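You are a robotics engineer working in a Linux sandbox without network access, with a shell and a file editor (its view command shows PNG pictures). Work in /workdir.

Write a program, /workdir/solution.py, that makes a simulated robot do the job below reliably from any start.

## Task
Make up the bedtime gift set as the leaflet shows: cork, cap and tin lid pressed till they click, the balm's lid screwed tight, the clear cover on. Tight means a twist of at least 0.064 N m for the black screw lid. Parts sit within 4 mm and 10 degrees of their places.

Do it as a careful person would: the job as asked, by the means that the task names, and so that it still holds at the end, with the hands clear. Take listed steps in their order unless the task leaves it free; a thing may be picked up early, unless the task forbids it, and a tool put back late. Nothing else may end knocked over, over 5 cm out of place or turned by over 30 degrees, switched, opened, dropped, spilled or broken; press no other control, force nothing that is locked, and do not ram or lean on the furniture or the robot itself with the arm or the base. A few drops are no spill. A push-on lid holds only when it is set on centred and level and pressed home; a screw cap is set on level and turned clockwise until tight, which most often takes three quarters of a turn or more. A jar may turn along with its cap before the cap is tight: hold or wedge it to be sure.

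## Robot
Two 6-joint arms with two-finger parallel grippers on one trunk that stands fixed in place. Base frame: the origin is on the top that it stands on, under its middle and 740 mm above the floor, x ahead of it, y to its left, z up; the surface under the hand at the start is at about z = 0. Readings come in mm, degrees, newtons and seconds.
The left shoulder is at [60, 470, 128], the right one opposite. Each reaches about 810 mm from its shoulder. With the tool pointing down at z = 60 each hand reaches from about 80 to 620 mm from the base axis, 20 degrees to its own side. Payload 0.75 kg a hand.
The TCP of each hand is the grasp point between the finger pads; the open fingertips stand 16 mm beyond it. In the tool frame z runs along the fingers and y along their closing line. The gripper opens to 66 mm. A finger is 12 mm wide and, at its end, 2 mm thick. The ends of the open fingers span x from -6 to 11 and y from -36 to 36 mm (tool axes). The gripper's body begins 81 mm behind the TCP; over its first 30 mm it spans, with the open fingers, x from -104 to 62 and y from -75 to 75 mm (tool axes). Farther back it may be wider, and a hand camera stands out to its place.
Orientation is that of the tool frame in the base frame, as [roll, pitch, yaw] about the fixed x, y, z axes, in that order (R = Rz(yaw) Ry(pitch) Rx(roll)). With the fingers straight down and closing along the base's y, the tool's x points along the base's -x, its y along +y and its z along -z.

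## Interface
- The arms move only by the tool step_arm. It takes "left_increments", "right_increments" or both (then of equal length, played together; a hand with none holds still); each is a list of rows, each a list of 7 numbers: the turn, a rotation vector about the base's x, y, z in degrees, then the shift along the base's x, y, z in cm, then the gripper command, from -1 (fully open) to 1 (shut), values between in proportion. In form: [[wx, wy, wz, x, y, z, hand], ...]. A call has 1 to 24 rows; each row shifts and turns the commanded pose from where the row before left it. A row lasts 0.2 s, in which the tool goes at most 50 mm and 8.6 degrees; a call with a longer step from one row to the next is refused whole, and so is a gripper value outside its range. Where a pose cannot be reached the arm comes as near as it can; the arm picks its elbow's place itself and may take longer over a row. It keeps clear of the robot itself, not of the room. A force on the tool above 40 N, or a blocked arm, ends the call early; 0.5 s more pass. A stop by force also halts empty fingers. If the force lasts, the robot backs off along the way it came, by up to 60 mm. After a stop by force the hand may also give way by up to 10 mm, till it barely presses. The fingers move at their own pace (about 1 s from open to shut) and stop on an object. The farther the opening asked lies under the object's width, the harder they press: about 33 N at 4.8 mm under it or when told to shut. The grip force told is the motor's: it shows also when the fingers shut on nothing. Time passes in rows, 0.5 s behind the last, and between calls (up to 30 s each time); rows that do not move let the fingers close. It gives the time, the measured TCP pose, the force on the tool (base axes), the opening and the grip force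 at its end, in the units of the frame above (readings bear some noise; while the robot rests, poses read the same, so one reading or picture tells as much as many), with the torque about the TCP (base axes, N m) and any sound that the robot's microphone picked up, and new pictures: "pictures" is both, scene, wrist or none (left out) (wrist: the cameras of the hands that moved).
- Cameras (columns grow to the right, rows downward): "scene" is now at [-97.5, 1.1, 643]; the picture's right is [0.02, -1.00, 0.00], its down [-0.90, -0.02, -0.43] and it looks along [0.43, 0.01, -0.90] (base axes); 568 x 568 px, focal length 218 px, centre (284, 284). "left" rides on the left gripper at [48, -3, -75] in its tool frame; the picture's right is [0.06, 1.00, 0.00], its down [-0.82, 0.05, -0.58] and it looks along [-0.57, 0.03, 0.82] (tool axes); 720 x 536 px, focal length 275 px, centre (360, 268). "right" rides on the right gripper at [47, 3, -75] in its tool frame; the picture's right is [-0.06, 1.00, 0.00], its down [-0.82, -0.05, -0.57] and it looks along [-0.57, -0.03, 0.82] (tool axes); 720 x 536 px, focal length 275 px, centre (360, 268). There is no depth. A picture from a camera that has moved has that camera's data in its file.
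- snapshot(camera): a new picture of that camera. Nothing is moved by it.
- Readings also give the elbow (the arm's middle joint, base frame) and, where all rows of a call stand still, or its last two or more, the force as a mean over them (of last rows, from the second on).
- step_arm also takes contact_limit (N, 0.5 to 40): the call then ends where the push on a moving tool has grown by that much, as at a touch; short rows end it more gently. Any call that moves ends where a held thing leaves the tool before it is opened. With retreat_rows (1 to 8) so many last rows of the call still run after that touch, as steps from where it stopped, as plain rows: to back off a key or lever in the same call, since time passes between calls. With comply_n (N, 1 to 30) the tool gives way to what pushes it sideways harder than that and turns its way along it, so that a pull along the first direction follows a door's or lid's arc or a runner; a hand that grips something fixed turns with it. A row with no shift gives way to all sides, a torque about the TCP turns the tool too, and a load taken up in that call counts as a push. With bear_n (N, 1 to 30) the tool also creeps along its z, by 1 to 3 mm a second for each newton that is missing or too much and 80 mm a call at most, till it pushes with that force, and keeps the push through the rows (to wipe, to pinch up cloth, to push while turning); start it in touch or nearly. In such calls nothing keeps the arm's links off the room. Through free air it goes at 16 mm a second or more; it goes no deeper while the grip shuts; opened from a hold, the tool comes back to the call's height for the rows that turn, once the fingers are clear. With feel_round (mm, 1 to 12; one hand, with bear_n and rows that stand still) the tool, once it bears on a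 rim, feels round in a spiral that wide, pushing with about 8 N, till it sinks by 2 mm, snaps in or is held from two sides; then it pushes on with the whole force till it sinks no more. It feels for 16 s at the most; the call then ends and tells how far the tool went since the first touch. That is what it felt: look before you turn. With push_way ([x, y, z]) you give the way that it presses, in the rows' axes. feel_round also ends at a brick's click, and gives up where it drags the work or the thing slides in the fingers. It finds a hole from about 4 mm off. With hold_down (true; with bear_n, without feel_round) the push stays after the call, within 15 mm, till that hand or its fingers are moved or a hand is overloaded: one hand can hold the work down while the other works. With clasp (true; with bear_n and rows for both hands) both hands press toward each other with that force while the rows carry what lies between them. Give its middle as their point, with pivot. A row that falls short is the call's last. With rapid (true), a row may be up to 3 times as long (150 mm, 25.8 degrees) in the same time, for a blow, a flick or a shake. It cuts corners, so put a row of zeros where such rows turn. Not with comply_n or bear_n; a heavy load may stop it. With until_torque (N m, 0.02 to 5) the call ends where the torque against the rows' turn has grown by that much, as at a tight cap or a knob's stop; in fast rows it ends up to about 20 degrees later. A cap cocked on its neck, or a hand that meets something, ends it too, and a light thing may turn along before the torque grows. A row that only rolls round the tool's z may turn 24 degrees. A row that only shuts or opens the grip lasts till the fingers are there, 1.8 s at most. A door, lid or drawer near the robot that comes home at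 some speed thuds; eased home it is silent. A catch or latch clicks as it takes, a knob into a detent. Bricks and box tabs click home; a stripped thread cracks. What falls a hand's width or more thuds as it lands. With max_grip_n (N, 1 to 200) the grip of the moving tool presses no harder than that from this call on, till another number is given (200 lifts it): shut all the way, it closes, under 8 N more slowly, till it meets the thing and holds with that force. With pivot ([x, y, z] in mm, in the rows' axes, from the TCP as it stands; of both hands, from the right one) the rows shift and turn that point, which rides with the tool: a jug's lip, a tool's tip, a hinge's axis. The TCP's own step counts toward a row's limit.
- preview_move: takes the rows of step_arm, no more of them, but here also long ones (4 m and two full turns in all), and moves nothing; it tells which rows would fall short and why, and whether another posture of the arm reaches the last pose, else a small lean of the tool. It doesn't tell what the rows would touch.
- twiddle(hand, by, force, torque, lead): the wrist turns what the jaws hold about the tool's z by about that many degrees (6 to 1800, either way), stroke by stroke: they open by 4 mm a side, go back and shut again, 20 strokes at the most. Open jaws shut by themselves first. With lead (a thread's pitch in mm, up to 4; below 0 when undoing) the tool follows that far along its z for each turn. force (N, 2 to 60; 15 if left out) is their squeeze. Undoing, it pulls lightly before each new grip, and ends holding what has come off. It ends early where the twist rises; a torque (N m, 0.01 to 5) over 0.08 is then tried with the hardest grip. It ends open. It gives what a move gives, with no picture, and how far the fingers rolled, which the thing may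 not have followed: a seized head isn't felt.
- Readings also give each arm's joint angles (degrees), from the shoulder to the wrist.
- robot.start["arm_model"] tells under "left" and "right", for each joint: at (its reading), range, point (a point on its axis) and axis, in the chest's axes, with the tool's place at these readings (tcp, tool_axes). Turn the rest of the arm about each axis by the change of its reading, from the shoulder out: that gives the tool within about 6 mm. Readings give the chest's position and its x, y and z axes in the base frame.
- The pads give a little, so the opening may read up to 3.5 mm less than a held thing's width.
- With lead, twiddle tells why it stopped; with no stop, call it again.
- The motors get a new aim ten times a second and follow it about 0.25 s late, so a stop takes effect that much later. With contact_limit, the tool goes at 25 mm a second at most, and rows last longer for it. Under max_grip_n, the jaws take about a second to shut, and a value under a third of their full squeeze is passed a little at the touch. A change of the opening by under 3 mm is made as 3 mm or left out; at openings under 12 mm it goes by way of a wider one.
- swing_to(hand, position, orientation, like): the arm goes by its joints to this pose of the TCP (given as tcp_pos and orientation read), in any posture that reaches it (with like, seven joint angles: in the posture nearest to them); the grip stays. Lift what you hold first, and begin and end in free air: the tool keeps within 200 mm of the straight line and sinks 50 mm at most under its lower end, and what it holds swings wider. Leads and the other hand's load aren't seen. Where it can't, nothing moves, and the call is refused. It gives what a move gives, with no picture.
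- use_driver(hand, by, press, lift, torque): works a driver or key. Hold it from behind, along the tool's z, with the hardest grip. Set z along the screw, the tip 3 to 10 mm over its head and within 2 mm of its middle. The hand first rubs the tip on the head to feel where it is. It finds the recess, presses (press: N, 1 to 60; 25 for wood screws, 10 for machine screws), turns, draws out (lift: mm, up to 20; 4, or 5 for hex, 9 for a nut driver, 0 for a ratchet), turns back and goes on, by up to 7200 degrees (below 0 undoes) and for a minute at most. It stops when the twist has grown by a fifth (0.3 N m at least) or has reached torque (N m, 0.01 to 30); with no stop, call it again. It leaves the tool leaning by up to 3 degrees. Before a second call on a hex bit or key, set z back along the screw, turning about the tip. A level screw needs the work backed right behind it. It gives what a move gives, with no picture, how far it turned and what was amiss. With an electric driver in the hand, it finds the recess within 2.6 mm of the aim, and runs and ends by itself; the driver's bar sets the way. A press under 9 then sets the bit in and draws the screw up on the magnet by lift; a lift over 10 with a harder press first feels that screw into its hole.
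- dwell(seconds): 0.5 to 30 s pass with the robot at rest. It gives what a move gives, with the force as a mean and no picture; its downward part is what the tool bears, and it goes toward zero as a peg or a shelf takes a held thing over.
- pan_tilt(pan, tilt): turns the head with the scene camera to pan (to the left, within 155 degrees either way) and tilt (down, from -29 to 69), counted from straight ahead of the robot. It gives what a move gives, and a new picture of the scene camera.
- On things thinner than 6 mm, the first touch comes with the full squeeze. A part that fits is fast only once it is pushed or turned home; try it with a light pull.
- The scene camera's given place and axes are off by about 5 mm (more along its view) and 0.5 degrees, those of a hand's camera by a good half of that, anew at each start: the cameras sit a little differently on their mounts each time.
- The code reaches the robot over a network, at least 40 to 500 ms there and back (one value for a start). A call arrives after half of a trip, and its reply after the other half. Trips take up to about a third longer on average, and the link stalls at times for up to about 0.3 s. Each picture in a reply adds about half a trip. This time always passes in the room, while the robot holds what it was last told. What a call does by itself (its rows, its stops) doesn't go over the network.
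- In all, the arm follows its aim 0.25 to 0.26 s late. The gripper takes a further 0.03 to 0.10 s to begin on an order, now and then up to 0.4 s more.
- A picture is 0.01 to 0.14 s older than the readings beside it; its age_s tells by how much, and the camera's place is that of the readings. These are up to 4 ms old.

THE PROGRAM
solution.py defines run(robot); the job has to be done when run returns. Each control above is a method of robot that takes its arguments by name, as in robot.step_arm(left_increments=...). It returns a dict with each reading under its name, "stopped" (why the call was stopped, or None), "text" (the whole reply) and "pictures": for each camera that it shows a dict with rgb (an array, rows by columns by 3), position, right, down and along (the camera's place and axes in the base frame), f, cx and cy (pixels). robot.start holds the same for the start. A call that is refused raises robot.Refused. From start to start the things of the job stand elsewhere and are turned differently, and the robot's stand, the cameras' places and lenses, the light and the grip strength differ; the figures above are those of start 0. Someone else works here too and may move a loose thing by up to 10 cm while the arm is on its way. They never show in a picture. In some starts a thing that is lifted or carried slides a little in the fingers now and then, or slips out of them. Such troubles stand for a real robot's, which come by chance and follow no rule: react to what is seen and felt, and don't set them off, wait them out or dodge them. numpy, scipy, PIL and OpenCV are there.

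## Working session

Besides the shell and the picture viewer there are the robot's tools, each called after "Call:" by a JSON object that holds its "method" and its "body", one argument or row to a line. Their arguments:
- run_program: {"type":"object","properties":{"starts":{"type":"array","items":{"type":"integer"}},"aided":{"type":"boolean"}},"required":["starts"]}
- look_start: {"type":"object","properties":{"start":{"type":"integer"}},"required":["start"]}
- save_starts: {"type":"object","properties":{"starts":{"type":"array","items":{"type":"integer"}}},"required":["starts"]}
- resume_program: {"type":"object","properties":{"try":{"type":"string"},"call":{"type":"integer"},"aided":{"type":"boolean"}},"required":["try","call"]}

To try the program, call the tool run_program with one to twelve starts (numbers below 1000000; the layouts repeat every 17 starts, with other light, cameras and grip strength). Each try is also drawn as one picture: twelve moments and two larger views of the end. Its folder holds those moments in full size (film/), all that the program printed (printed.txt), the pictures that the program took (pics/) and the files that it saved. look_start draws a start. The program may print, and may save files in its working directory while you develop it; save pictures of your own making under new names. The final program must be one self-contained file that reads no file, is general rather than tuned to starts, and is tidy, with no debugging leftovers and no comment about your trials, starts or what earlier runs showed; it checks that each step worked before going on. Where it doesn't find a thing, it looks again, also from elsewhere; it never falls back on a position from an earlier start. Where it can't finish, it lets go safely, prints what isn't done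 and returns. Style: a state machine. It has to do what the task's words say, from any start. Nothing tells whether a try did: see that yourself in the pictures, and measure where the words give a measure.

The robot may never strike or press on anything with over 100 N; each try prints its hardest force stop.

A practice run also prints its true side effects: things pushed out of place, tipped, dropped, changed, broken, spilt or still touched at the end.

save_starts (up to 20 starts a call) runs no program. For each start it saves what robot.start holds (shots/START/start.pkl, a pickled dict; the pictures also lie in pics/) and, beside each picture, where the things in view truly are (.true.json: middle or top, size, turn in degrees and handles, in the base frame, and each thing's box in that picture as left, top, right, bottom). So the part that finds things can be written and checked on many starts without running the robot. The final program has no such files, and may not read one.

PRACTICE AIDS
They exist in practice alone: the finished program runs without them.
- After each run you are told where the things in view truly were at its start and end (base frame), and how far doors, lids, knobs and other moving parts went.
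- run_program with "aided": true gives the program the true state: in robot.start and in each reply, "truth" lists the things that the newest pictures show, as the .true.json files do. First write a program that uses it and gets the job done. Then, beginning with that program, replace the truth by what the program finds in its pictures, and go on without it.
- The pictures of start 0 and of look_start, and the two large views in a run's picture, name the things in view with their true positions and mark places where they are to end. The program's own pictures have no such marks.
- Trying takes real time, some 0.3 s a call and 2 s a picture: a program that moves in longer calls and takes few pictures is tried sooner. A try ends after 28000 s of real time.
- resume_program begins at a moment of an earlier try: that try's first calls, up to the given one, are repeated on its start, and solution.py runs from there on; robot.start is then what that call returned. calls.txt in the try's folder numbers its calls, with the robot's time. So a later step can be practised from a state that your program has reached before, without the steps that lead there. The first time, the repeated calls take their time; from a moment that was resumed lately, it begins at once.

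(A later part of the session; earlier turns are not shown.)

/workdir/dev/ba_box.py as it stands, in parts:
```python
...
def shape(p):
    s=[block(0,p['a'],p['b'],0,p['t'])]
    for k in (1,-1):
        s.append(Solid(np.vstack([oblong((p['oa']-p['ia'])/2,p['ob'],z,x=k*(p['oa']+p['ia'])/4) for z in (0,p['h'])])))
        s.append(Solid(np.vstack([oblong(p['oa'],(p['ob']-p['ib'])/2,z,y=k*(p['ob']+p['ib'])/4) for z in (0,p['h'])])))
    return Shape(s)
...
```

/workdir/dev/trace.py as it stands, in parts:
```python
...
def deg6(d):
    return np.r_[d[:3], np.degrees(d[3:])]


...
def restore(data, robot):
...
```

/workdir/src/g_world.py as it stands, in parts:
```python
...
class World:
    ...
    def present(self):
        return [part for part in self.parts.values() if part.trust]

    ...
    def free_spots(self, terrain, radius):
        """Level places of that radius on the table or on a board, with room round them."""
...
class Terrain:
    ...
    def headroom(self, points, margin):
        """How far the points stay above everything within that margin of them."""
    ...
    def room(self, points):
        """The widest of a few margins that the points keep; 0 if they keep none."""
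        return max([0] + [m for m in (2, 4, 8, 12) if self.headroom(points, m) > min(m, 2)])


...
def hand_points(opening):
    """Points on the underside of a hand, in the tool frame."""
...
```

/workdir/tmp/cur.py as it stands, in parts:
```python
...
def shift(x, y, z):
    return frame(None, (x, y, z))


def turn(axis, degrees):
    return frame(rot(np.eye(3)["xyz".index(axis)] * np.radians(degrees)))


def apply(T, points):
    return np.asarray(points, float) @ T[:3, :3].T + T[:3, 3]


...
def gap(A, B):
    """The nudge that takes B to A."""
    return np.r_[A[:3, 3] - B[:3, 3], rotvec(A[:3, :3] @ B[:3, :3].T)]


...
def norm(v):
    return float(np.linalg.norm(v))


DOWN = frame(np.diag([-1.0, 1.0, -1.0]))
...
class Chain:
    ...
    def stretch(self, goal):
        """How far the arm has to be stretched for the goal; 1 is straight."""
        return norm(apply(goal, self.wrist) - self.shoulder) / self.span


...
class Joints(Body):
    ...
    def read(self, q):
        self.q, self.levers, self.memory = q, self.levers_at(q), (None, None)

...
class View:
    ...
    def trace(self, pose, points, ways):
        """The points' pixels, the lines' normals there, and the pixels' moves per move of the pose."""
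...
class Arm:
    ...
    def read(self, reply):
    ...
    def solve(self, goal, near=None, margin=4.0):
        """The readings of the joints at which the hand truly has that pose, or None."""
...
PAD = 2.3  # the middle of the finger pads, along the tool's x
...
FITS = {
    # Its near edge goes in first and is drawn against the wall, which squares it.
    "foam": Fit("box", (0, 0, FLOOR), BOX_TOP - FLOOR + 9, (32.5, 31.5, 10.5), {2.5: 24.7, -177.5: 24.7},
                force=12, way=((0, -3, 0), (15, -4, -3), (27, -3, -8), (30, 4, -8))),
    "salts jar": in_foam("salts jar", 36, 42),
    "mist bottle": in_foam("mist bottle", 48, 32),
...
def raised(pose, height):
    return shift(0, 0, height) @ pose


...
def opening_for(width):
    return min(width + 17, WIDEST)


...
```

```bash
cd /workdir; ls runs/023_start1 runs/023_start1/pics | head -30; awk '$1>=140 && $1<=175' runs/023_start1/log.txt | cut -c1-200 | grep -v "fit " | head -50
```

```text
runs/023_start1:
calls.txt
film
film.png
log.txt
pics
printed.txt
replies.pkl
solution.py
state012.pkl
state017.pkl
state024.pkl
state030.pkl
state038.pkl
state043.pkl
state051.pkl
state056.pkl
state088.pkl
state093.pkl
state134.pkl
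state141.pkl
state164.pkl
state169.pkl
state177.pkl
state182.pkl
state191.pkl
state197.pkl
v000_1.jpg
v000_2.jpg
v000_3.jpg
140   371 closed 26.90 of 28 force 32.60
141   373 in hand vs plan [ 0.64 -0.03 -0.29 -0.13 -0.73  0.1 ] width 26.90
141   373 CHECKPOINT carry
141   373 STATE carry tea caddy
142   375 DROP at row 3 of 16 [341.6, -287.2, 147.9]
142   375 TROUBLE carry the right arm stopped: dropped
142   375 STATE recover tea caddy
144   379 STATE approach tea caddy
144   379 truly tea caddy ([284.0, -335.0, 26.0], -20.0, 90, [12.0, 40.0])
147   382    search tea caddy w0.51 s0.52 v0.96 [ 297.02 -335.07   11.98]
147   382    search tea caddy w0.44 s0.47 v0.87 [ 295.91 -345.38   19.78]
147   382    search tea caddy w0.72 s0.77 v0.66 [ 285.1  -333.25    7.19]
148   394 TROUBLE approach no grip on the tea caddy leaves room for the hand
148   394 STATE recover tea caddy
150   398 STATE approach tea caddy
150   398 truly tea caddy ([284.0, -335.0, 26.0], -20.0, 90, [12.0, 40.0])
151   400 TROUBLE approach no grip on the tea caddy leaves room for the hand
151   400 STATE recover tea caddy
153   403 STATE approach tea caddy
153   403 truly tea caddy ([284.0, -335.0, 26.0], -20.0, 90, [12.0, 40.0])
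154   406 TROUBLE approach no grip on the tea caddy leaves room for the hand
154   406 STATE recover tea caddy
156   409 STATE approach tea caddy
156   409 truly tea caddy ([284.0, -335.0, 26.0], -20.0, 90, [12.0, 40.0])
157   412 TROUBLE approach no grip on the tea caddy leaves room for the hand
157   412 STATE recover tea caddy
159   414 STATE approach tea caddy
159   414 truly tea caddy ([284.0, -335.0, 26.0], -20.0, 90, [12.0, 40.0])
160   417 TROUBLE approach no grip on the tea caddy leaves room for the hand
160   417 STATE recover tea caddy
162   419 STATE approach tea caddy
162   419 truly tea caddy ([284.0, -335.0, 26.0], -20.0, 90, [12.0, 40.0])
163   422 TROUBLE approach no grip on the tea caddy leaves room for the hand
163   422 STATE finish tea caddy
163   422 GAVE UP tea caddy ([284.0, -335.0, 26.0], -20.0, 90, [12.0, 40.0])
164   424 STATE choose tea caddy
164   424 CHECKPOINT approach
164   424 STATE approach green roll-on
164   424 plan right green roll-on cost 5.13 yaw 83.01 56.15 lean 14.09 spin 0.00 stretch 0.93
165   427 STATE grasp green roll-on
167   432 grip err [-0.7   1.28 -1.16  0.19  0.15  0.19] [0.7, 0.4, 4.9]
168   434 closed 20.70 of 21.50 force 32.60
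169   436 in hand vs plan [ 1.24 -0.09 -0.89  0.34  0.72 -0.08] width 20.70
169   436 CHECKPOINT carry
169   436 STATE carry green roll-on
170   439 STATE insert green roll-on
172   444 hover [ 0.84  0.25 -3.85 -0.12 -0.27  0.  ] over 3.85
173   446 hover [-0.4   0.65 -4.47 -0.08 -0.05  0.  ] over 4.47
174   449 sunk 7.47 lag 0 -1.44 [ 0.36 -0.57 12.81 -0.65  0.39 -0.21] [-3.8, -9.9, -1.1]
175   451 down [ 1.06  1.19  0.16  0.22 -0.27  0.09] [2.8, 6.7, 12.5]
```

```bash
cd /workdir; cat dev/trace.py; cat src/f_arm.py
```

```text
# ---------------------------------------------------------------- DEV
import pickle, time
np.set_printoptions(precision=2, suppress=True, linewidth=200, sign=' ')
DEV = dict(calls=0, t=0, shots={}, n=0)
TRUE = {'box':'purple gift box base','foam':'pink foam insert','salts jar':'bath salts jar','mist bottle':'pillow mist bottle','candle tin':'travel candle tin','purple roll-on':'purple roll-on oil','green roll-on':'green roll-on oil','balm jar':'square balm jar','tea caddy':'teal tea caddy','cork':'cork stopper','spray cap':'white spray cap','tin lid':'copper tin lid','screw lid':'black screw lid','cover':'clear gift cover','goods board':'gift goods board','packaging board':'gift packaging board','leaflet':'gift set leaflet'}


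def note(*a):
    f = lambda x: f'{x:.2f}' if isinstance(x, (float, np.floating)) else str(x)
    with open('log.txt', 'a') as o:
        o.write(f"{DEV['calls']:3d} {DEV['t']:5.0f} " + ' '.join(map(f, a)) + '\n')


def tilt_of(T):
    return np.degrees(np.arccos(np.clip(T[2, 2], -1, 1)))


def deg6(d):
    return np.r_[d[:3], np.degrees(d[3:])]


def trace_state(job, state):
    if state in ('approach', 'carry', 'press', 'screw') and not job.troubles:
        checkpoint(job, state)
    note('STATE', state, job.part and job.part.name)
    if state == 'choose' and not job.part:
        for n, p in job.world.parts.items():
            T = job.robot.pose(n)
            note('  map', n, f'{p.trust:.2f}', None if p.value is None else deg6(gap(p.pose(), T))[[0, 1, 2, 5]] if T is not None else p.pose()[:3, 3])


def trace_fit(world, view, part, m, extra, good, least):
    if m.seen < .12 or (least > .5 and not good):
        return
    pose = world.belief.guess(part, view.camera)[0]
    note(f"   fit {part.name} {'ok' if good else 'BAD'} s{m.support:.2f} v{m.seen:.2f} u{m.surprise:.0f}", 'wide' if np.any(extra) else '', deg6(motion(m.pose, pose)))
    trace_draw(world, view, part, m.pose, good)


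def trace_search(world, view, part, m):
    note(f"   search {part.name} w{weight(m):.2f} s{m.support:.2f} v{m.seen:.2f}", '' if m.pose is None else (view.camera.pose() @ m.pose)[:3, 3]) if weight(m) > .3 else 0
    if weight(m) > .35: trace_draw(world, view, part, m.pose, weight(m) >= .5)


def trace_draw(world, view, part, pose, good):
    if not hasattr(view, 'canvas'):
        view.canvas = cv2.resize((255 * (view.rgb / 255.) ** .75).astype(np.uint8)[..., ::-1], None, fx=2, fy=2, interpolation=cv2.INTER_CUBIC)
        DEV['n'] += 1
        view.file = f"v{DEV['calls']:03d}_{DEV['n'] % 10}.jpg"
    pts = view.lines(part.looks, pose, world.blockers(view, *world.laden(part)[0]))[0]
    for u in view.project(apply(pose, pts)) * 2 + .5:
        cv2.circle(view.canvas, tuple(np.int32(u * 16)), 16, (0, 255, 0) if good else (0, 0, 255), -1, cv2.LINE_AA, 4)
    cv2.imwrite(view.file, view.canvas, [cv2.IMWRITE_JPEG_QUALITY, 85])


class Spy:
    def __init__(s, robot):
        s.r = robot; s.start = robot.start; s.Refused = robot.Refused; s.truth = {}; s.see(robot.start)

    def see(s, r):
        for t in r.get('truth') or []:
            s.truth[t['name']] = t
        DEV['t'] = r.get('time_s', DEV['t'])

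    def __getattr__(s, name):
        f = getattr(s.r, name)
        def g(*a, **k):
            r = f(*a, **k); DEV['calls'] += 1; s.see(r)
            with open('replies.pkl', 'ab') as o:
                pickle.dump((DEV['calls'], name, k, {q: v for q, v in r.items() if q != 'pictures'}), o)
            odd = {q: v for q, v in r.items() if v and not q.startswith(('left_', 'right_', 'chest', 'head', 'left joints', 'right joints')) and q not in ('pictures', 'text', 'truth', 'time_s', 'taken', 'stops so far')}
            if odd:
                note('!!', name, odd)
            return r
        return g

    def told(s, name):
        t = s.truth.get(TRUE[name])
        return t and (t['centre'], t['yaw'], t['tilt'], t['foot_top_z'])

    def pose(s, name):
        t = s.truth.get(TRUE[name])
        return t and upright(*t['centre'][:2], t['foot_top_z'][0], wrap(t['yaw'] + 90, 180)) @ shift(-20.5 * (name == 'leaflet'), 0, 0)


def checkpoint(job, tag=''):
    arms = list(job.world.arms.values()); keep = [job.world.robot] + [a.reply for a in arms]
    job.world.robot = job.robot = None
    for a in arms:
        a.robot = None; a.reply = {k: v for k, v in a.reply.items() if k != 'pictures'}
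    class P(pickle.Pickler):
        def reducer_override(self, o):
            return NotImplemented
        def persistent_id(self, o):
            if isinstance(o, type) and globals().get(o.__name__) is o: return 'class', o.__name__
            for n, sh in SHAPES.items():
                if o is sh: return 'shape', n
    import copyreg, io
    b = io.BytesIO(); P(b, 4).dump((job, DEV['calls']))
    open(f"state{DEV['calls']:03d}.pkl", 'wb').write(b.getvalue())
    job.world.robot = job.robot = keep[0]
    for a, r in zip(arms, keep[1:]):
        a.robot = keep[0]; a.reply = r
    note('CHECKPOINT', tag)


def restore(data, robot):
    import io
    class U(pickle.Unpickler):
        def persistent_load(self, p):
            return globals()[p[1]] if p[0] == 'class' else SHAPES[p[1]] if p[0] == 'shape' else fingers(66)
    job, DEV['calls'] = U(io.BytesIO(data)).load()
    job.world.robot = job.robot = robot
    for a in job.world.arms.values():
        a.robot = robot
    return job


# ---------------------------------------------------------------- moving an arm

PLAY = np.radians([0.2, 0.4, 0.29, 0.25, 0.3, 0.22])  # how far friction makes each joint trail
SAG = np.radians([0, 2.9, 1.1, 0, 0, 0])  # how far the arm's weight draws it, per metre of lever
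GRIND = 0.57  # the share of that sag by which the weight adds to the play
STIFFNESS = np.array([62, 111, 144, 8, 54, 5.6]) * 1e3  # N mm per radian
SLACK = doubt(0.6, 0.2)  # what the arm's model leaves unexplained
SHOULDER, ROLL, FINE = 1, 5, [0, 3, 4, 5]
WIDEST, HARDEST = 66.0, 200.0


class Trouble(Exception):
    """A step did not work out."""


class Arm:
    def __init__(self, robot, side, belief):
        self.robot, self.side, self.belief = robot, side, belief
        self.chain = Chain(robot.start, side)
        self.base = Shape([Solid(np.vstack([circle(r, z, *self.chain.shoulder[:2], n=16) for z in (0, top)]))
                           for r, top in ((92, 135), (45, 330))])
        errors = np.radians([1.3, 0.6, 0.6, 2.3, 2.3, 2.3, 0.01, 1.5, 1.5, 2, 2, 0.01])
        self.joints = belief.put(Joints(self.chain), None, np.zeros(12), np.diag(errors ** 2))
        self.hand = belief.put(Body(), self.joints, np.eye(4), SLACK)
        self.fingers = belief.put(Part("fingers", None), self.hand, np.eye(4), doubt(0.4, 0.1))
        self.sounds = ""
        self.read(robot.start)
        mount = inv(self.reading) @ camera_pose(robot.start["pictures"][side])
        self.camera = belief.put(Body(), self.hand, mount, doubt(2.5, 0.25))
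        self.bias, self.way = np.zeros(6), np.zeros(6)
        self.opening, self.grip_limit = WIDEST, HARDEST
        self.load = None
        self.let_drift()

    def read(self, reply):
        self.reply = reply
        self.sounds += " " + str(reply.get("heard") or "")
        turned = Rotation.from_euler("xyz", reply[self.side + "_orientation"], degrees=True)
        self.reading = frame(turned.as_matrix(), reply[self.side + "_tcp_pos"])
        angles = np.radians(reply[self.side + "_joint angles"])[JOINTS]
        exact = self.chain.inverse(self.reading, angles)
        self.q = angles if exact is None else exact
        self.belief.fade(self.hand, np.exp(-norm(self.q - self.joints.q)), SLACK)
        self.joints.read(self.q)
        self.width = reply[self.side + "_grip_width"]
        self.squeeze = reply[self.side + "_gripper_force"]
        self.fingers.looks = fingers(round(self.width))
        elbow, wrist = reply[self.side + "_elbow"], apply(self.reading, self.chain.wrist)
        hand = np.vstack([oblong(166, 150, z, x=-21) for z in (-81, -120)] + [oblong(20, 80, 16)])
        joints = [self.chain.shoulder, elbow, wrist, apply(self.reading, (0, 0, -100))]
        self.links = Shape([self.base.solids[0], Solid(apply(self.reading, hand))]
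                           + [bar(a, b, 45) for a, b in zip(joints, joints[1:])])

    def pose(self):
        return self.hand.pose()

    def solve(self, goal, near=None, margin=4.0):
        """The readings of the joints at which the hand truly has that pose, or None."""
        goal = goal @ inv(self.hand.value)
        if self.chain.stretch(goal) > 0.995:
            return None
        q = self.chain.inverse(goal, self.posture(goal) if near is None else near)
        if q is None:
            return None
        if near is None:
            q = wrap(q, 2 * np.pi)
        q = q - self.joints.error_at(q)
        low, high = self.chain.limits.T
        return q if np.degrees(np.minimum(q - low, high - q)).min() > margin else None

    def posture(self, goal):
        """Roughly the joint angles for the goal, with the elbow up and the wrist bent down."""
        q = np.radians([0, 20, 70, 0, 80, 0.0])
        x, y, _ = apply(goal, self.chain.wrist) - self.chain.shoulder
        q[0] = np.arctan2(y, x) * np.sign(self.chain.axes[0, 2])
        T, J = self.chain.forward(q)
        q[ROLL] = np.radians(yaw_of(inv(T) @ goal)) * np.sign(J[3:, ROLL] @ T[:3, 2])
        return q

    def rates(self, point):
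        """How a point that rides with the hand shifts and turns per radian of each joint."""
        T, J = self.joints.forward()
        return np.vstack([J[:3] + np.cross(J[3:].T, point - T[:3, 3]).T, J[3:]])

    def let_drift(self):
        """The commanded pose is no longer known, except that it is near the measured one."""
        self.command, self.aim, self.adrift = self.reading, self.q, True

    def anchor(self):
        """In free air: makes the commanded pose known again."""
        if self.adrift:
            orientation = Rotation.from_matrix(self.command[:3, :3]).as_euler("xyz", degrees=True)
            try:
                self.read(self.robot.swing_to(
                    hand=self.side, position=self.command[:3, 3].tolist(), orientation=orientation.tolist(),
                    like=self.reply[self.side + "_joint angles"]))
            except self.robot.Refused:
                note("anchor refused")  #D
                return
            self.adrift = False

    def play(self, aims, hold=0, look=False):
        """Sends joint aims, one a row."""
        rows, grip = [], 1 - 2 * self.opening / WIDEST
        for aim in aims:
            pose = self.chain.forward(aim)[0]
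            step = gap(pose, self.command)
            count = int(max(norm(step[:3]) / 48, np.degrees(norm(step[3:])) / 8.4)) + 1
            rows += [[*np.degrees(step[3:] / count).tolist(), *(step[:3] / 10 / count).tolist(), grip]] * count
            self.command, self.aim = pose, aim
        rows += [[0, 0, 0, 0, 0, 0, grip]] * hold
        for first in range(0, len(rows), 24):
            pictures = "wrist" if look and first + 24 >= len(rows) else "none"
            self.read(self.robot.step_arm(**{self.side + "_increments": rows[first:first + 24]},
                                          pictures=pictures, max_grip_n=self.grip_limit))
            short = any(key.startswith(self.side + " hand out of reach") for key in self.reply)
            if self.reply["stopped"] or short:
                self.let_drift()
                raise Trouble(f"the {self.side} arm stopped: {self.reply['stopped'] or 'out of reach'}")

    def rest(self, q, way=0):
        """The aim that holds the joints at q: free of friction, or about to slip the given way."""
        sag = SAG * self.joints.levers_at(q)
        return q + sag + self.bias + way * (PLAY + GRIND * np.abs(sag))

    def lead(self, path):
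        """The aims that draw the joints along the path against their friction."""
        aims, turned, last = [], np.zeros(6), self.q.copy()
        for q in path:
            going = np.abs(q - last) > np.radians(0.05)
            way = np.where(going, np.sign(q - last), self.way)
            turned = turned * (way == self.way) + np.abs(q - last) * going
            self.way, last = way, np.where(going, q, last)
            aims.append(self.rest(q, way))
        return aims, turned

    def follow(self, poses, look=False, free=True, shake=0.0):
        """Goes through the poses, one a row. In free air it learns how far the joints trail."""
        path, q = [], self.q
        for pose in poses:
            q = self.solve(pose, q, margin=1.0)
            if q is None:
                raise Trouble(f"the {self.side} arm cannot reach where it has to go")
            path.append(q)
        aims, turned = self.lead(path)
        if shake:
            aims += [aims[-1], *shaken(self.rest(q), shake)]
            turned[FINE], self.way = np.inf, np.zeros(6)
        self.play(aims, 1, look)
        if free:
            self.bias += np.minimum(turned / np.radians(1.5), 0.55) * np.clip(q - self.q, -0.02, 0.02)

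    def line(self, start, goal, pace):
        """Poses on the straight way, at most pace mm apart, that ease in at the goal."""
        way = gap(goal, start)
        count = int(max(norm(way[:3]) / pace, np.degrees(norm(way[3:])) / 5)) + 1
        return [nudge(start, way * share) for share in eased(count)]

    def go(self, goal, pace=20, **options):
        self.follow(self.line(self.pose(), goal, pace), **options)

    def turns_for(self, error):
        """The turns of the joints that take out a small error of the hand."""
        return np.linalg.lstsq(self.joints.forward()[1], error, rcond=1e-5)[0]

    def correct(self, error):
        """Adds the hand's error to the command, which creeps up on the goal without overshoot."""
        self.play([self.aim + self.turns_for(error)], 1)

    def trim(self, point, error, shake, look=False):
        """Takes out a point's level error and its yaw with the joints that follow small orders."""
        weights = np.array([10, 10, 0, 60, 60, 1000])
        aim = self.aim.copy()
        aim[FINE] += np.linalg.lstsq(self.rates(point)[:, FINE] * weights[:, None],
                                     error * weights, rcond=None)[0]
        self.play(shaken(aim, shake), 1, look)

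    def lag(self, point):
        """How far the point has stayed above where the shoulder was told to bring it."""
        rate = self.rates(point)[2, SHOULDER]
        return (self.rest(self.q, -np.sign(rate)) - self.aim)[SHOULDER] * rate

    def sink(self, point, depth, wiggle=0.0, look=False):
        """Lowers the point by the shoulder alone, which keeps it on a known arc."""
        rate, slack = self.rates(point)[2, SHOULDER], max(0, -self.lag(point))
        aims = np.tile(self.aim, (int(depth / 2) + 2, 1))
        aims[:, SHOULDER] -= (slack + np.linspace(0, depth, len(aims))) / rate
        aims[:-1, ROLL] += np.radians(wiggle) * (-1) ** np.arange(len(aims) - 1)
        self.way[SHOULDER] = -np.sign(rate)
        self.play(aims, 1, look)

    def bear(self, q, point, force):
        """From the joint angles q, at which the point touches, presses straight down."""
        give = -force * self.rates(point)[2] / STIFFNESS
        aim = self.rest(q, np.tanh(give / PLAY)) + give
        self.play([self.aim + (aim - self.aim) * share for share in (0.33, 0.67, 1)], 1)

    def ease(self, point):
        """Stops the shoulder from pushing the point down."""
        aim = self.aim.copy()
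        aim[SHOULDER] = self.rest(self.q)[SHOULDER]
        if self.lag(point) > 3:
            self.play([aim], 1)

    def roll(self, degrees):
        """Turns the hand about its own axis: clockwise, if it points down."""
        self.play([self.aim + self.chain.clockwise * np.radians(degrees) * np.eye(6)[ROLL]], 1)

    def rolled(self):
        """How far the hand is turned clockwise from the middle of its range, in degrees."""
        return self.chain.clockwise * np.degrees(self.q[ROLL])

    def twist(self):
        """The torque against a clockwise turn, with the wrist's friction."""
        return -self.reading[:3, 2] @ self.reply[self.side + "_wrist_torque"]

    def set_fingers(self, opening, limit=HARDEST):
        self.opening, self.grip_limit = float(np.clip(opening, 0, WIDEST)), limit
        self.play([], 3)

    def view(self):
        """A picture from where the hand is now."""
        pictures = self.reply.get("pictures") or {}
        if self.side not in pictures:
            pictures = self.robot.snapshot(camera=self.side)["pictures"]
        return View(pictures[self.side], self.camera)


def eased(count):
    """Shares of a way in count even steps, of which the last is cut into two."""
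    return [k / count for k in range(1, count)] + [1 - 0.3 / count, 1.0]


def shaken(aim, degrees):
    """The aim with a jerk of the hand's roll, which frees the light joints from friction."""
    return [aim, aim + np.radians(degrees) * np.eye(6)[ROLL], aim]
```

```bash
cd /workdir; cat > tmp/rr.py <<'E'
exec(open('/workdir/dev/off.py').read())
exec(open('/workdir/dev/trace.py').read())
import os; os.makedirs('/tmp/fake',exist_ok=True); os.chdir('/tmp/fake')
def after(run,call):
    fs=sorted(glob.glob(f'/workdir/runs/{run}/state*.pkl')); f=[f for f in fs if int(f[-7:-4])>call][0]
    return restore(open(f,'rb').read(),None)
for run,call,name in (('023_start1',160,'tea caddy'),('023_start4',200,'tea caddy'),('023_start13',80,'candle tin')):
    job=after(run,call); w=job.world; part=w.parts[name]; arm=w.arms['right']
    print('==',run,name,deg6(gap(part.pose(),np.eye(4))),part.shape.lying is not None,part.trust)
    for o in w.present():
        if o is not part and norm(o.pose()[:2,3]-part.pose()[:2,3])<120: print('    near',o.name,o.pose()[:3,3].round())
    terrain,lying=w.terrain(part),part.shape.lying
    if lying is None: continue
    point,width=apply(lying,FITS[name].point),np.ptp(part.shape.corners[:,1])
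    print(point,width)
    for lean in (-45,-30,-15,0,15,30,38,46):
        out=[]
        for yaw in (0,180):
            pose=part.pose()@shift(*point)@turn('y',lean)@turn('z',yaw)@DOWN@shift(-PAD,0,-12)
            pts=apply(pose,hand_points(opening_for(width)))
            q=arm.solve(pose,margin=10)
            out.append((terrain.room(pts),round(float(terrain.headroom(pts,2)),1),round(arm.chain.stretch(raised(pose,120)),2),None if q is None else np.degrees(q).round()[3:]))
        print(lean,out)
    print(len(list(w.free_spots(terrain,part.shape.radius))))
E
python3 tmp/rr.py
```

```text
Traceback (most recent call last):
  File "/workdir/tmp/rr.py", line 8, in <module>
    job=after(run,call); w=job.world; part=w.parts[name]; arm=w.arms['right']
  File "/workdir/tmp/rr.py", line 6, in after
    return restore(open(f,'rb').read(),None)
  File "<string>", line 114, in restore
  File "<string>", line 113, in persistent_load
KeyError: 'DropJob'
```

```bash
cd /workdir; sed -i "s|^import os; os.makedirs|exec(open('/workdir/dev/exp_drop2.py').read())\nimport os; os.makedirs|" tmp/rr.py; python3 tmp/rr.py
```

```text
== 023_start1 tea caddy [ 286.81 -333.49    9.52   -7.27    0.95  165.34] True 2.5171348567992147
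    near goods board [ 326. -348.    0.]
    near green roll-on [ 344. -255.   12.]
    near purple roll-on [ 303. -443.   12.]
    near spray cap [ 222. -331.   13.]
    near tin lid [ 279. -262.   12.]
    near screw lid [ 282. -376.   11.]
[ 12.1   0.   14.4] 40.0
-45 [(0, -4.9, 0.66, array([  20.,   82., -160.])), (0, -5.3, 0.67, array([ 20.,  81.,  20.]))]
-30 [(0, -3.5, 0.63, array([  16.,   69., -154.])), (0, -3.8, 0.63, array([ 16.,  69.,  25.]))]
-15 [(0, -2.0, 0.59, array([   8.,   57., -144.])), (0, -2.1, 0.59, array([  8.,  56.,  35.]))]
0 [(0, -6.2, 0.55, array([  -5.,   45., -127.])), (0, -6.3, 0.55, array([-5., 45., 52.]))]
15 [(0, -4.7, 0.5, array([-28.,  39., -98.])), (0, -4.9, 0.5, array([-28.,  39.,  81.]))]
30 [(0, -3.0, 0.45, array([-55.,  43., -63.])), (0, -3.3, 0.45, array([-55.,  42., 116.]))]
38 [(0, -2.1, 0.42, array([-65.,  48., -47.])), (0, -2.4, 0.42, array([-65.,  48., 132.]))]
46 [(0, -1.4, 0.39, array([-72.,  54., -33.])), (0, -1.5, 0.4, array([-72.,  54., 146.]))]
72
== 023_start4 tea caddy [ 382.81 -310.94   -1.3     0.55   -0.83   80.59] True 2.1814765343893274
    near goods board [ 343. -362.   -0.]
    near tin lid [ 315. -275.   11.]
    near screw lid [ 302. -374.   12.]
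[ 12.1   0.   14.4] 40.0
-45 [(0, -0.7, 0.56, array([  70.,   49., -133.])), (0, -5.5, 0.55, array([ 69.,  50.,  47.]))]
-30 [(0, -0.5, 0.6, array([  48.,   42., -105.])), (0, -0.3, 0.6, array([ 47.,  42.,  74.]))]
-15 [(0, 0.1, 0.65, array([ 21.,  43., -76.])), (0, 0.2, 0.65, array([  21.,   44.,  103.]))]
0 [(0, 1.1, 0.7, array([  2.,  53., -55.])), (0, 1.1, 0.7, array([   2.,   54.,  125.]))]
15 [(0, 0.3, 0.75, array([-11.,  66., -42.])), (0, 0.2, 0.74, array([-10.,  66., 137.]))]
30 [(0, -0.3, 0.79, array([-19.,  79., -35.])), (0, -0.5, 0.78, array([-18.,  80., 144.]))]
38 [(0, -0.4, 0.81, array([-22.,  87., -33.])), (0, -0.6, 0.8, array([-22.,  87., 146.]))]
46 [(0, -0.4, 0.82, array([-25.,  94., -32.])), (0, -0.7, 0.82, array([-25.,  95., 148.]))]
89
== 023_start13 candle tin [ 427.14 -201.61   -2.41    0.51   -0.51   88.07] True 2.5235631919067125
    near green roll-on [ 379. -282.   12.]
[  8.   0.  25.] 50.0
-45 [(0, -26.3, 0.69, array([  61.,   48., -114.])), (0, -60.1, 0.69, array([ 62.,  48.,  64.]))]
-30 [(0, -9.8, 0.74, array([ 36.,  45., -88.])), (0, -23.3, 0.73, array([ 37.,  45.,  90.]))]
-15 [(0, -3.2, 0.79, array([ 13.,  51., -65.])), (0, -3.4, 0.79, array([  14.,   51.,  114.]))]
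0 [(0, -1.7, 0.85, array([ -3.,  63., -50.])), (0, -1.7, 0.84, array([ -3.,  63., 129.]))]
15 [(0, -3.3, 0.89, array([-14.,  78., -42.])), (0, -3.1, 0.89, array([-14.,  77., 138.]))]
30 [(0, -32.4, 0.94, array([-23.,  93., -38.])), (0, -12.6, 0.93, array([-23.,  93., 142.]))]
38 [(0, -51.9, 0.96, array([-27., 101., -38.])), (0, -23.6, 0.95, array([-27., 101., 142.]))]
46 [(0, -71.6, 0.97, array([-32., 110., -39.])), (0, -38.4, 0.97, array([-32., 109., 141.]))]
66
```

```bash
cd /workdir; awk '$1>=191 && $1<=205' runs/023_start4/log.txt | cut -c1-200 | grep -i "caddy\|board" | head -50; cat src/e_view.py
```

```text
191   747 STATE recover tea caddy
193   752 STATE approach tea caddy
193   752 truly tea caddy ([375.0, -313.0, 26.0], -101.0, 90, [12.0, 40.0])
196   756    fit goods board ok s0.94 v0.59 u5  [ 0.01 -0.73  1.6  -0.15 -0.1  -0.  ]
196   756    search tea caddy w0.35 s0.35 v1.00 [ 371.14 -310.23   12.08]
196   756    search tea caddy w0.54 s0.56 v1.00 [ 378.93 -312.23   19.86]
196   756    search tea caddy w0.63 s0.64 v1.00 [ 380.25 -315.74    7.43]
197   770    fit goods board ok s0.95 v0.33 u1  [-0.79  0.61 -0.33  0.17 -0.05 -0.11]
197   770    fit tea caddy ok s0.53 v1.00 u19  [ 0.13  0.03  1.38  0.04 -3.92  0.15]
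197   770 STATE grasp tea caddy
198   778    fit tea caddy ok s0.53 v1.00 u27  [-0.02  0.45  1.18  0.01 -1.42  0.11]
199   780    fit tea caddy BAD s0.33 v1.00 u7  [ 0.26 -0.51  0.53  0.02  0.   -0.15]
199   780 TROUBLE grasp the tea caddy is not between the fingers
199   780 STATE recover tea caddy
201   783 STATE approach tea caddy
201   783 truly tea caddy ([375.0, -313.0, 26.0], -101.0, 90, [12.0, 40.0])
203   790    fit goods board ok s0.97 v0.60 u1  [ 0.05 -0.95  0.32 -0.1  -0.11 -0.01]
203   790    search tea caddy w0.47 s0.48 v1.00 [ 372.29 -320.73   12.12]
203   790    search tea caddy w0.47 s0.49 v0.76 [ 288.19    3.57   27.6 ]
203   790    search tea caddy w0.68 s0.73 v1.00 [ 383.23 -310.48   -1.76]
204   799    fit goods board ok s0.95 v0.56 u1  [ 0.25 -0.18  0.02  0.03 -0.13  0.13]
204   799    fit tea caddy ok s0.67 v1.00 u3  [ 0.3  -0.28  0.6  -0.14  0.59 -0.06]
204   799 TROUBLE approach no grip on the tea caddy leaves room for the hand
204   799 STATE recover tea caddy


# ---------------------------------------------------------------- matching shapes to pictures

def camera_pose(picture):
    axes = np.array([picture["right"], picture["down"], picture["along"]]).T
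    return frame(rot(rotvec(axes)), picture["position"])


def sample(image, at):
    """The image's values at these pixel positions; zero outside it."""
    at = np.asarray(at, np.float32)
    flat = at.reshape(-1, 2)
    rows = np.pad(flat, ((0, -len(flat) % 256 or 256), (0, 0))).reshape(-1, 256, 2)
    values = cv2.remap(image, rows, None, cv2.INTER_LINEAR)
    return values.reshape(-1, *image.shape[2:])[:len(flat)].reshape(at.shape[:-1] + image.shape[2:])


class Match:
    """A pose of a shape in a camera's axes, and how the picture bears it out."""

    def __init__(self, pose, seen=0.0, support=0.0, information=None, pull=None, surprise=0.0):
        self.pose = pose
        self.seen = seen  # the share of its lines that is in sight
        self.support = support  # the share of those that lies on edges of the picture
        self.information, self.pull = information, pull
        self.surprise = surprise  #D
        self.merit = support - 0.004 * surprise


class View:
    """One picture, with the body of the camera that took it."""

    def __init__(self, picture, camera):
        self.camera = camera
        self.rgb = picture["rgb"]
        self.f = picture["f"]
        self.centre = np.array([picture["cx"], picture["cy"]]) - 0.5
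        self.size = np.array(self.rgb.shape[1::-1])
        self.image = cv2.GaussianBlur(self.rgb.astype(np.float32), (0, 0), 0.6)
        tone = np.log(cv2.GaussianBlur(self.image, (0, 0), 0.6) + 25)
        gx, gy = cv2.Sobel(tone, -1, 1, 0) / 8, cv2.Sobel(tone, -1, 0, 1) / 8
        xx, yy, xy = ((a * b) @ np.ones(3, np.float32) for a, b in ((gx, gx), (gy, gy), (gx, gy)))
        self.grain = {0: np.dstack([xx - yy, 2 * xy]) / (xx + yy + np.float32(0.035 ** 2))[..., None]}

    def project(self, points):
        return self.f * points[..., :2] / np.maximum(points[..., 2:], 1) + self.centre

    def agreement(self, pixels, normals, blur):
        """Near 1 where an edge runs across the normal, near -1 where one runs along it."""
        if blur not in self.grain:
            self.grain[blur] = cv2.GaussianBlur(self.grain[0], (0, 0), blur) * max(1, 0.6 * blur)
        nx, ny = normals[..., 0], normals[..., 1]
        grain = sample(self.grain[blur], pixels)
        return grain[..., 0] * (nx * nx - ny * ny) + grain[..., 1] * 2 * nx * ny

    def shown(self, pose, points, blockers):
        """Which points of a thing at this pose are in the picture and not hidden."""
        points = apply(pose, points)
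        pixels = self.project(points)
        free = (points[:, 2] > 15) & ((pixels > 4) & (pixels < self.size - 5)).all(1)
        for shape, place in blockers:
            free[free] = ~shape.hides(place[:3, 3], apply(place, points[free]), 0.6)
        return free

    def lines(self, shape, pose, blockers, most=320):
        """Points on the shape's lines that are in sight, the lines' ways, and the share in sight."""
        eye = inv(pose)[:3, 3]
        step = np.clip(shape.radius * self.f / norm(eye) / 28, 2.5, 6) / self.f
        points, ways = shape.edges(eye, step)
        keep = np.flatnonzero(self.shown(pose, points, blockers))
        seen = len(keep) / len(points) if len(keep) >= 14 else 0.0
        keep = keep[np.linspace(0, len(keep) - 1, min(most, len(keep))).astype(int)]
        return points[keep], ways[keep], seen

    def trace(self, pose, points, ways):
        """The points' pixels, the lines' normals there, and the pixels' moves per move of the pose."""
        seen = apply(pose, points)
        lens = np.zeros((len(seen), 2, 3))
        lens[:, 0, 0] = lens[:, 1, 1] = 1
        lens[:, :, 2] = -seen[:, :2] / seen[:, 2:]
        by_shift = (lens * (self.f / seen[:, 2])[:, None, None]) @ pose[:3, :3]
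        along = np.einsum("nij,nj->ni", by_shift, ways)
        along /= np.linalg.norm(along, axis=1)[:, None] + 1e-9
        moves = np.concatenate([by_shift, np.cross(points[:, None], by_shift)], axis=2)
        return self.project(seen), along[:, ::-1] * (1, -1), moves

    def snap(self, pixels, normals, reach):
        """How far along the normals the nearest clear edges lie, and how clear they are."""
        steps = np.arange(-reach - 1, reach + 1.01, 0.5)
        across = pixels[:, None] + normals[:, None] * steps[:, None]
        beside = normals[:, None, ::-1] * (1.3, -1.3)
        colours = sum(sample(self.image, across + k * beside) for k in (-1, 0, 1)) / 3
        slope = np.linalg.norm(colours[:, 2:] - colours[:, :-2], axis=2)
        left, middle, right = slope[:, :-2], slope[:, 1:-1], slope[:, 2:]
        steps = steps[2:-2]
        merit = np.sqrt(middle) * (middle >= left) * (middle > right) * np.exp(-(steps / reach) ** 2)
        best = np.arange(len(pixels)), merit.argmax(1)
        a, b, c = left[best], middle[best], right[best]
        offsets = steps[best[1]] + 0.5 * np.clip(0.5 * (a - c) / (a - 2 * b + c - 1e-6), -0.5, 0.5)
        return offsets, (merit[best] > 0) * b ** 2 / (b ** 2 + 6.0 ** 2)

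    def candidates(self, shape, pose, covariance, blockers):
        """The few poses within the doubt whose lines lie best on edges of the picture."""
        points, ways, seen = self.lines(shape, pose, blockers, most=110)
        if not seen:
            return []
        pixels, normals, moves = self.trace(pose, points, ways)
        root = np.linalg.cholesky(covariance)
        across = np.einsum("ni,nij->nj", normals, moves) @ root
        _, reach, axes = np.linalg.svd(across / np.sqrt(len(points)), full_matrices=False)
        if reach[0] < 0.7:
            return [pose]
        basis = root @ axes.T * (reach > 0.15)
        if not shape.period:
            basis[5] = 0
        flow = (moves @ basis).reshape(-1, 6).astype(np.float32)
        dice = np.random.default_rng(0)
        best, width = np.zeros((1, 6)), np.full(6, 1.5)
        for blur in [b for b in (4, 2) if reach[0] > 1.5 * b] + [1]:
            tries = best[dice.integers(len(best), size=1500)] + dice.normal(size=(1500, 6)) * width
            tries = np.vstack([best, tries])
            shifted = pixels + (tries.astype(np.float32) @ flow.T).reshape(len(tries), -1, 2)
            score = self.agreement(shifted, normals, blur).mean(1) - 0.004 * (tries ** 2).sum(1)
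            best = tries[distinct(tries * reach, score, 1.5 * blur, 12 if blur > 1 else 3)]
            width = np.minimum(0.6 * blur / (reach + 1e-9), 0.7)
        return [moved(pose, basis @ b) for b in best]

    def polish(self, shape, pose, expected, covariance, blockers):
        """Settles the pose on the picture's edges, held by what was expected."""
        stiffness = np.linalg.inv(covariance)
        for reach, renew in ((3.5, True), (2.5, False), (2, True), (1.5, False)):
            if renew:
                points, ways, seen = self.lines(shape, pose, blockers)
                if not seen:
                    return Match(pose)
            pixels, normals, moves = self.trace(pose, points, ways)
            offsets, clarity = self.snap(pixels, normals, reach)
            A = np.einsum("ni,nij->nj", normals, moves)
            astray, step = motion(pose, expected), np.zeros(6)
            for _ in range(4):
                misses = offsets - A @ step
                weights = clarity / (1 + (misses / (0.25 * reach)) ** 2) / 0.3 ** 2 * min(1, 40 / len(A))
                information = A.T @ (A * weights[:, None])
                step = np.linalg.solve(information + stiffness,
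                                       A.T @ (weights * offsets) - stiffness @ astray)
            pose = moved(pose, step)
        misses = offsets - A @ step
        agreement = np.clip(self.agreement(pixels + moves @ step, normals, 0), 0, 1)
        support = np.mean(np.sqrt(agreement) * np.exp(-(misses / 0.9) ** 2) * (clarity > 0))
        return Match(pose, seen, support, information, A.T @ (weights * misses),
                     (astray + step) @ stiffness @ (astray + step))

    def match(self, shape, expected, covariance, blockers):
        matches = [self.polish(shape, pose, expected, covariance, blockers)
                   for pose in self.candidates(shape, expected, covariance, blockers)]
        return max(matches, key=lambda m: m.merit, default=Match(expected))

    def narrowed(self, shape, pose, covariance, within):
        """The covariance, given that the shape lies within so many pixels of the right place."""
        moves = self.trace(pose, shape.corners, shape.corners)[2].reshape(-1, 6)
        return np.linalg.inv(np.linalg.inv(covariance) + moves.T @ moves / len(moves) / within ** 2)

    def tinted(self, colours):
        """1 where the picture has one of these colours."""
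        hue, saturation, brightness = cv2.split(cv2.cvtColor(self.image / 255, cv2.COLOR_RGB2HSV))
        masks = [((hue - h[0]) % 360 <= h[1] - h[0]) & (s[0] <= saturation) & (saturation <= s[1])
                 & (v[0] <= brightness) & (brightness <= v[1] + 0.01)
                 for h, s, v in (COLOURS[colour] for colour in colours)]
        return np.float32(np.any(masks, axis=0))

    def floor(self, height, step):
        """The points at that height, in the base frame, that every step-th pixel looks at."""
        eye = self.camera.pose()
        pixels = np.mgrid[:self.size[0]:step, :self.size[1]:step].reshape(2, -1).T
        rays = np.c_[(pixels - self.centre) / self.f, np.ones(len(pixels))] @ eye[:3, :3].T
        rays = rays[rays[:, 2] < -0.3]
        return eye[:3, 3] + rays * (height - eye[2, 3]) / rays[:, 2:]

    def sweep(self, shape, tints, spots, yaws, blockers):
        """The poses, of these spots and yaws, at which the shape's colours and lines show best."""
        base, core = inv(self.camera.pose()), shape.core()
        colours, least = tints
        shares = sample(self.tinted(colours), self.project(apply(base, spots[:, None] + core))).mean(1)
        fitting = shares >= least
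        fitting[fitting] = self.shown(base, spots[fitting] + core[-7:].mean(0), blockers)
        spots, shares = spots[fitting], shares[fitting]
        reach, found = max(35, 0.6 * shape.radius), []
        for middle in spots[distinct(spots, shares, reach, 60 if shape.radius < 50 else 6)]:
            near = spots[np.linalg.norm(spots - middle, axis=1) < reach]
            steps = np.float32((near - middle) @ base[:3, :3].T)[:, None]
            for yaw in yaws:
                pose = base @ upright(*middle, yaw)
                points, ways, seen = self.lines(shape, pose, blockers, most=70)
                if seen > 0.2:
                    normals = self.trace(pose, points, ways)[1]
                    pixels = self.project(np.float32(apply(pose, points)) + steps)
                    scores = self.agreement(pixels, normals, 2).mean(1) * min(1, 0.4 + seen)
                    found.append((*near[scores.argmax()], yaw, scores.max()))
        found = np.reshape(found, (-1, 5))
        places = found[:, :4] * (1, 1, 1, np.radians(shape.radius))
        return [upright(*found[i, :4]) for i in distinct(places, found[:, 4], 0.25 * shape.radius, 4)]


def distinct(points, scores, apart, count):
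    """The indices of the best points that lie at least so far from one another."""
    scores, chosen = np.array(scores, float), []
    while len(chosen) < count and len(scores) and scores.max() > -np.inf:
        chosen.append(scores.argmax())
        scores[np.linalg.norm(points - points[chosen[-1]], axis=1) < apart] = -np.inf
    return chosen
```

```bash
cd /workdir; ls runs/023_start4/v19[6-9]* runs/023_start4/v20[34]* runs/023_start1/v14[78]*; python3 - <<'E'
import cv2,glob,numpy as np
fs=sorted(glob.glob('/workdir/runs/023_start4/v19[678]*'))+sorted(glob.glob('/workdir/runs/023_start1/v148*'))
ims=[cv2.imread(f)[150:850,370:1070] for f in fs[:4]]
cv2.imwrite('/workdir/tmp/a.png',np.vstack([np.hstack(ims[:2]),np.hstack(ims[2:4])]))
E
```

```text
runs/023_start1/v147_6.jpg
runs/023_start1/v148_7.jpg
runs/023_start4/v196_4.jpg
runs/023_start4/v197_5.jpg
runs/023_start4/v198_6.jpg
runs/023_start4/v199_7.jpg
runs/023_start4/v203_8.jpg
runs/023_start4/v204_9.jpg
```

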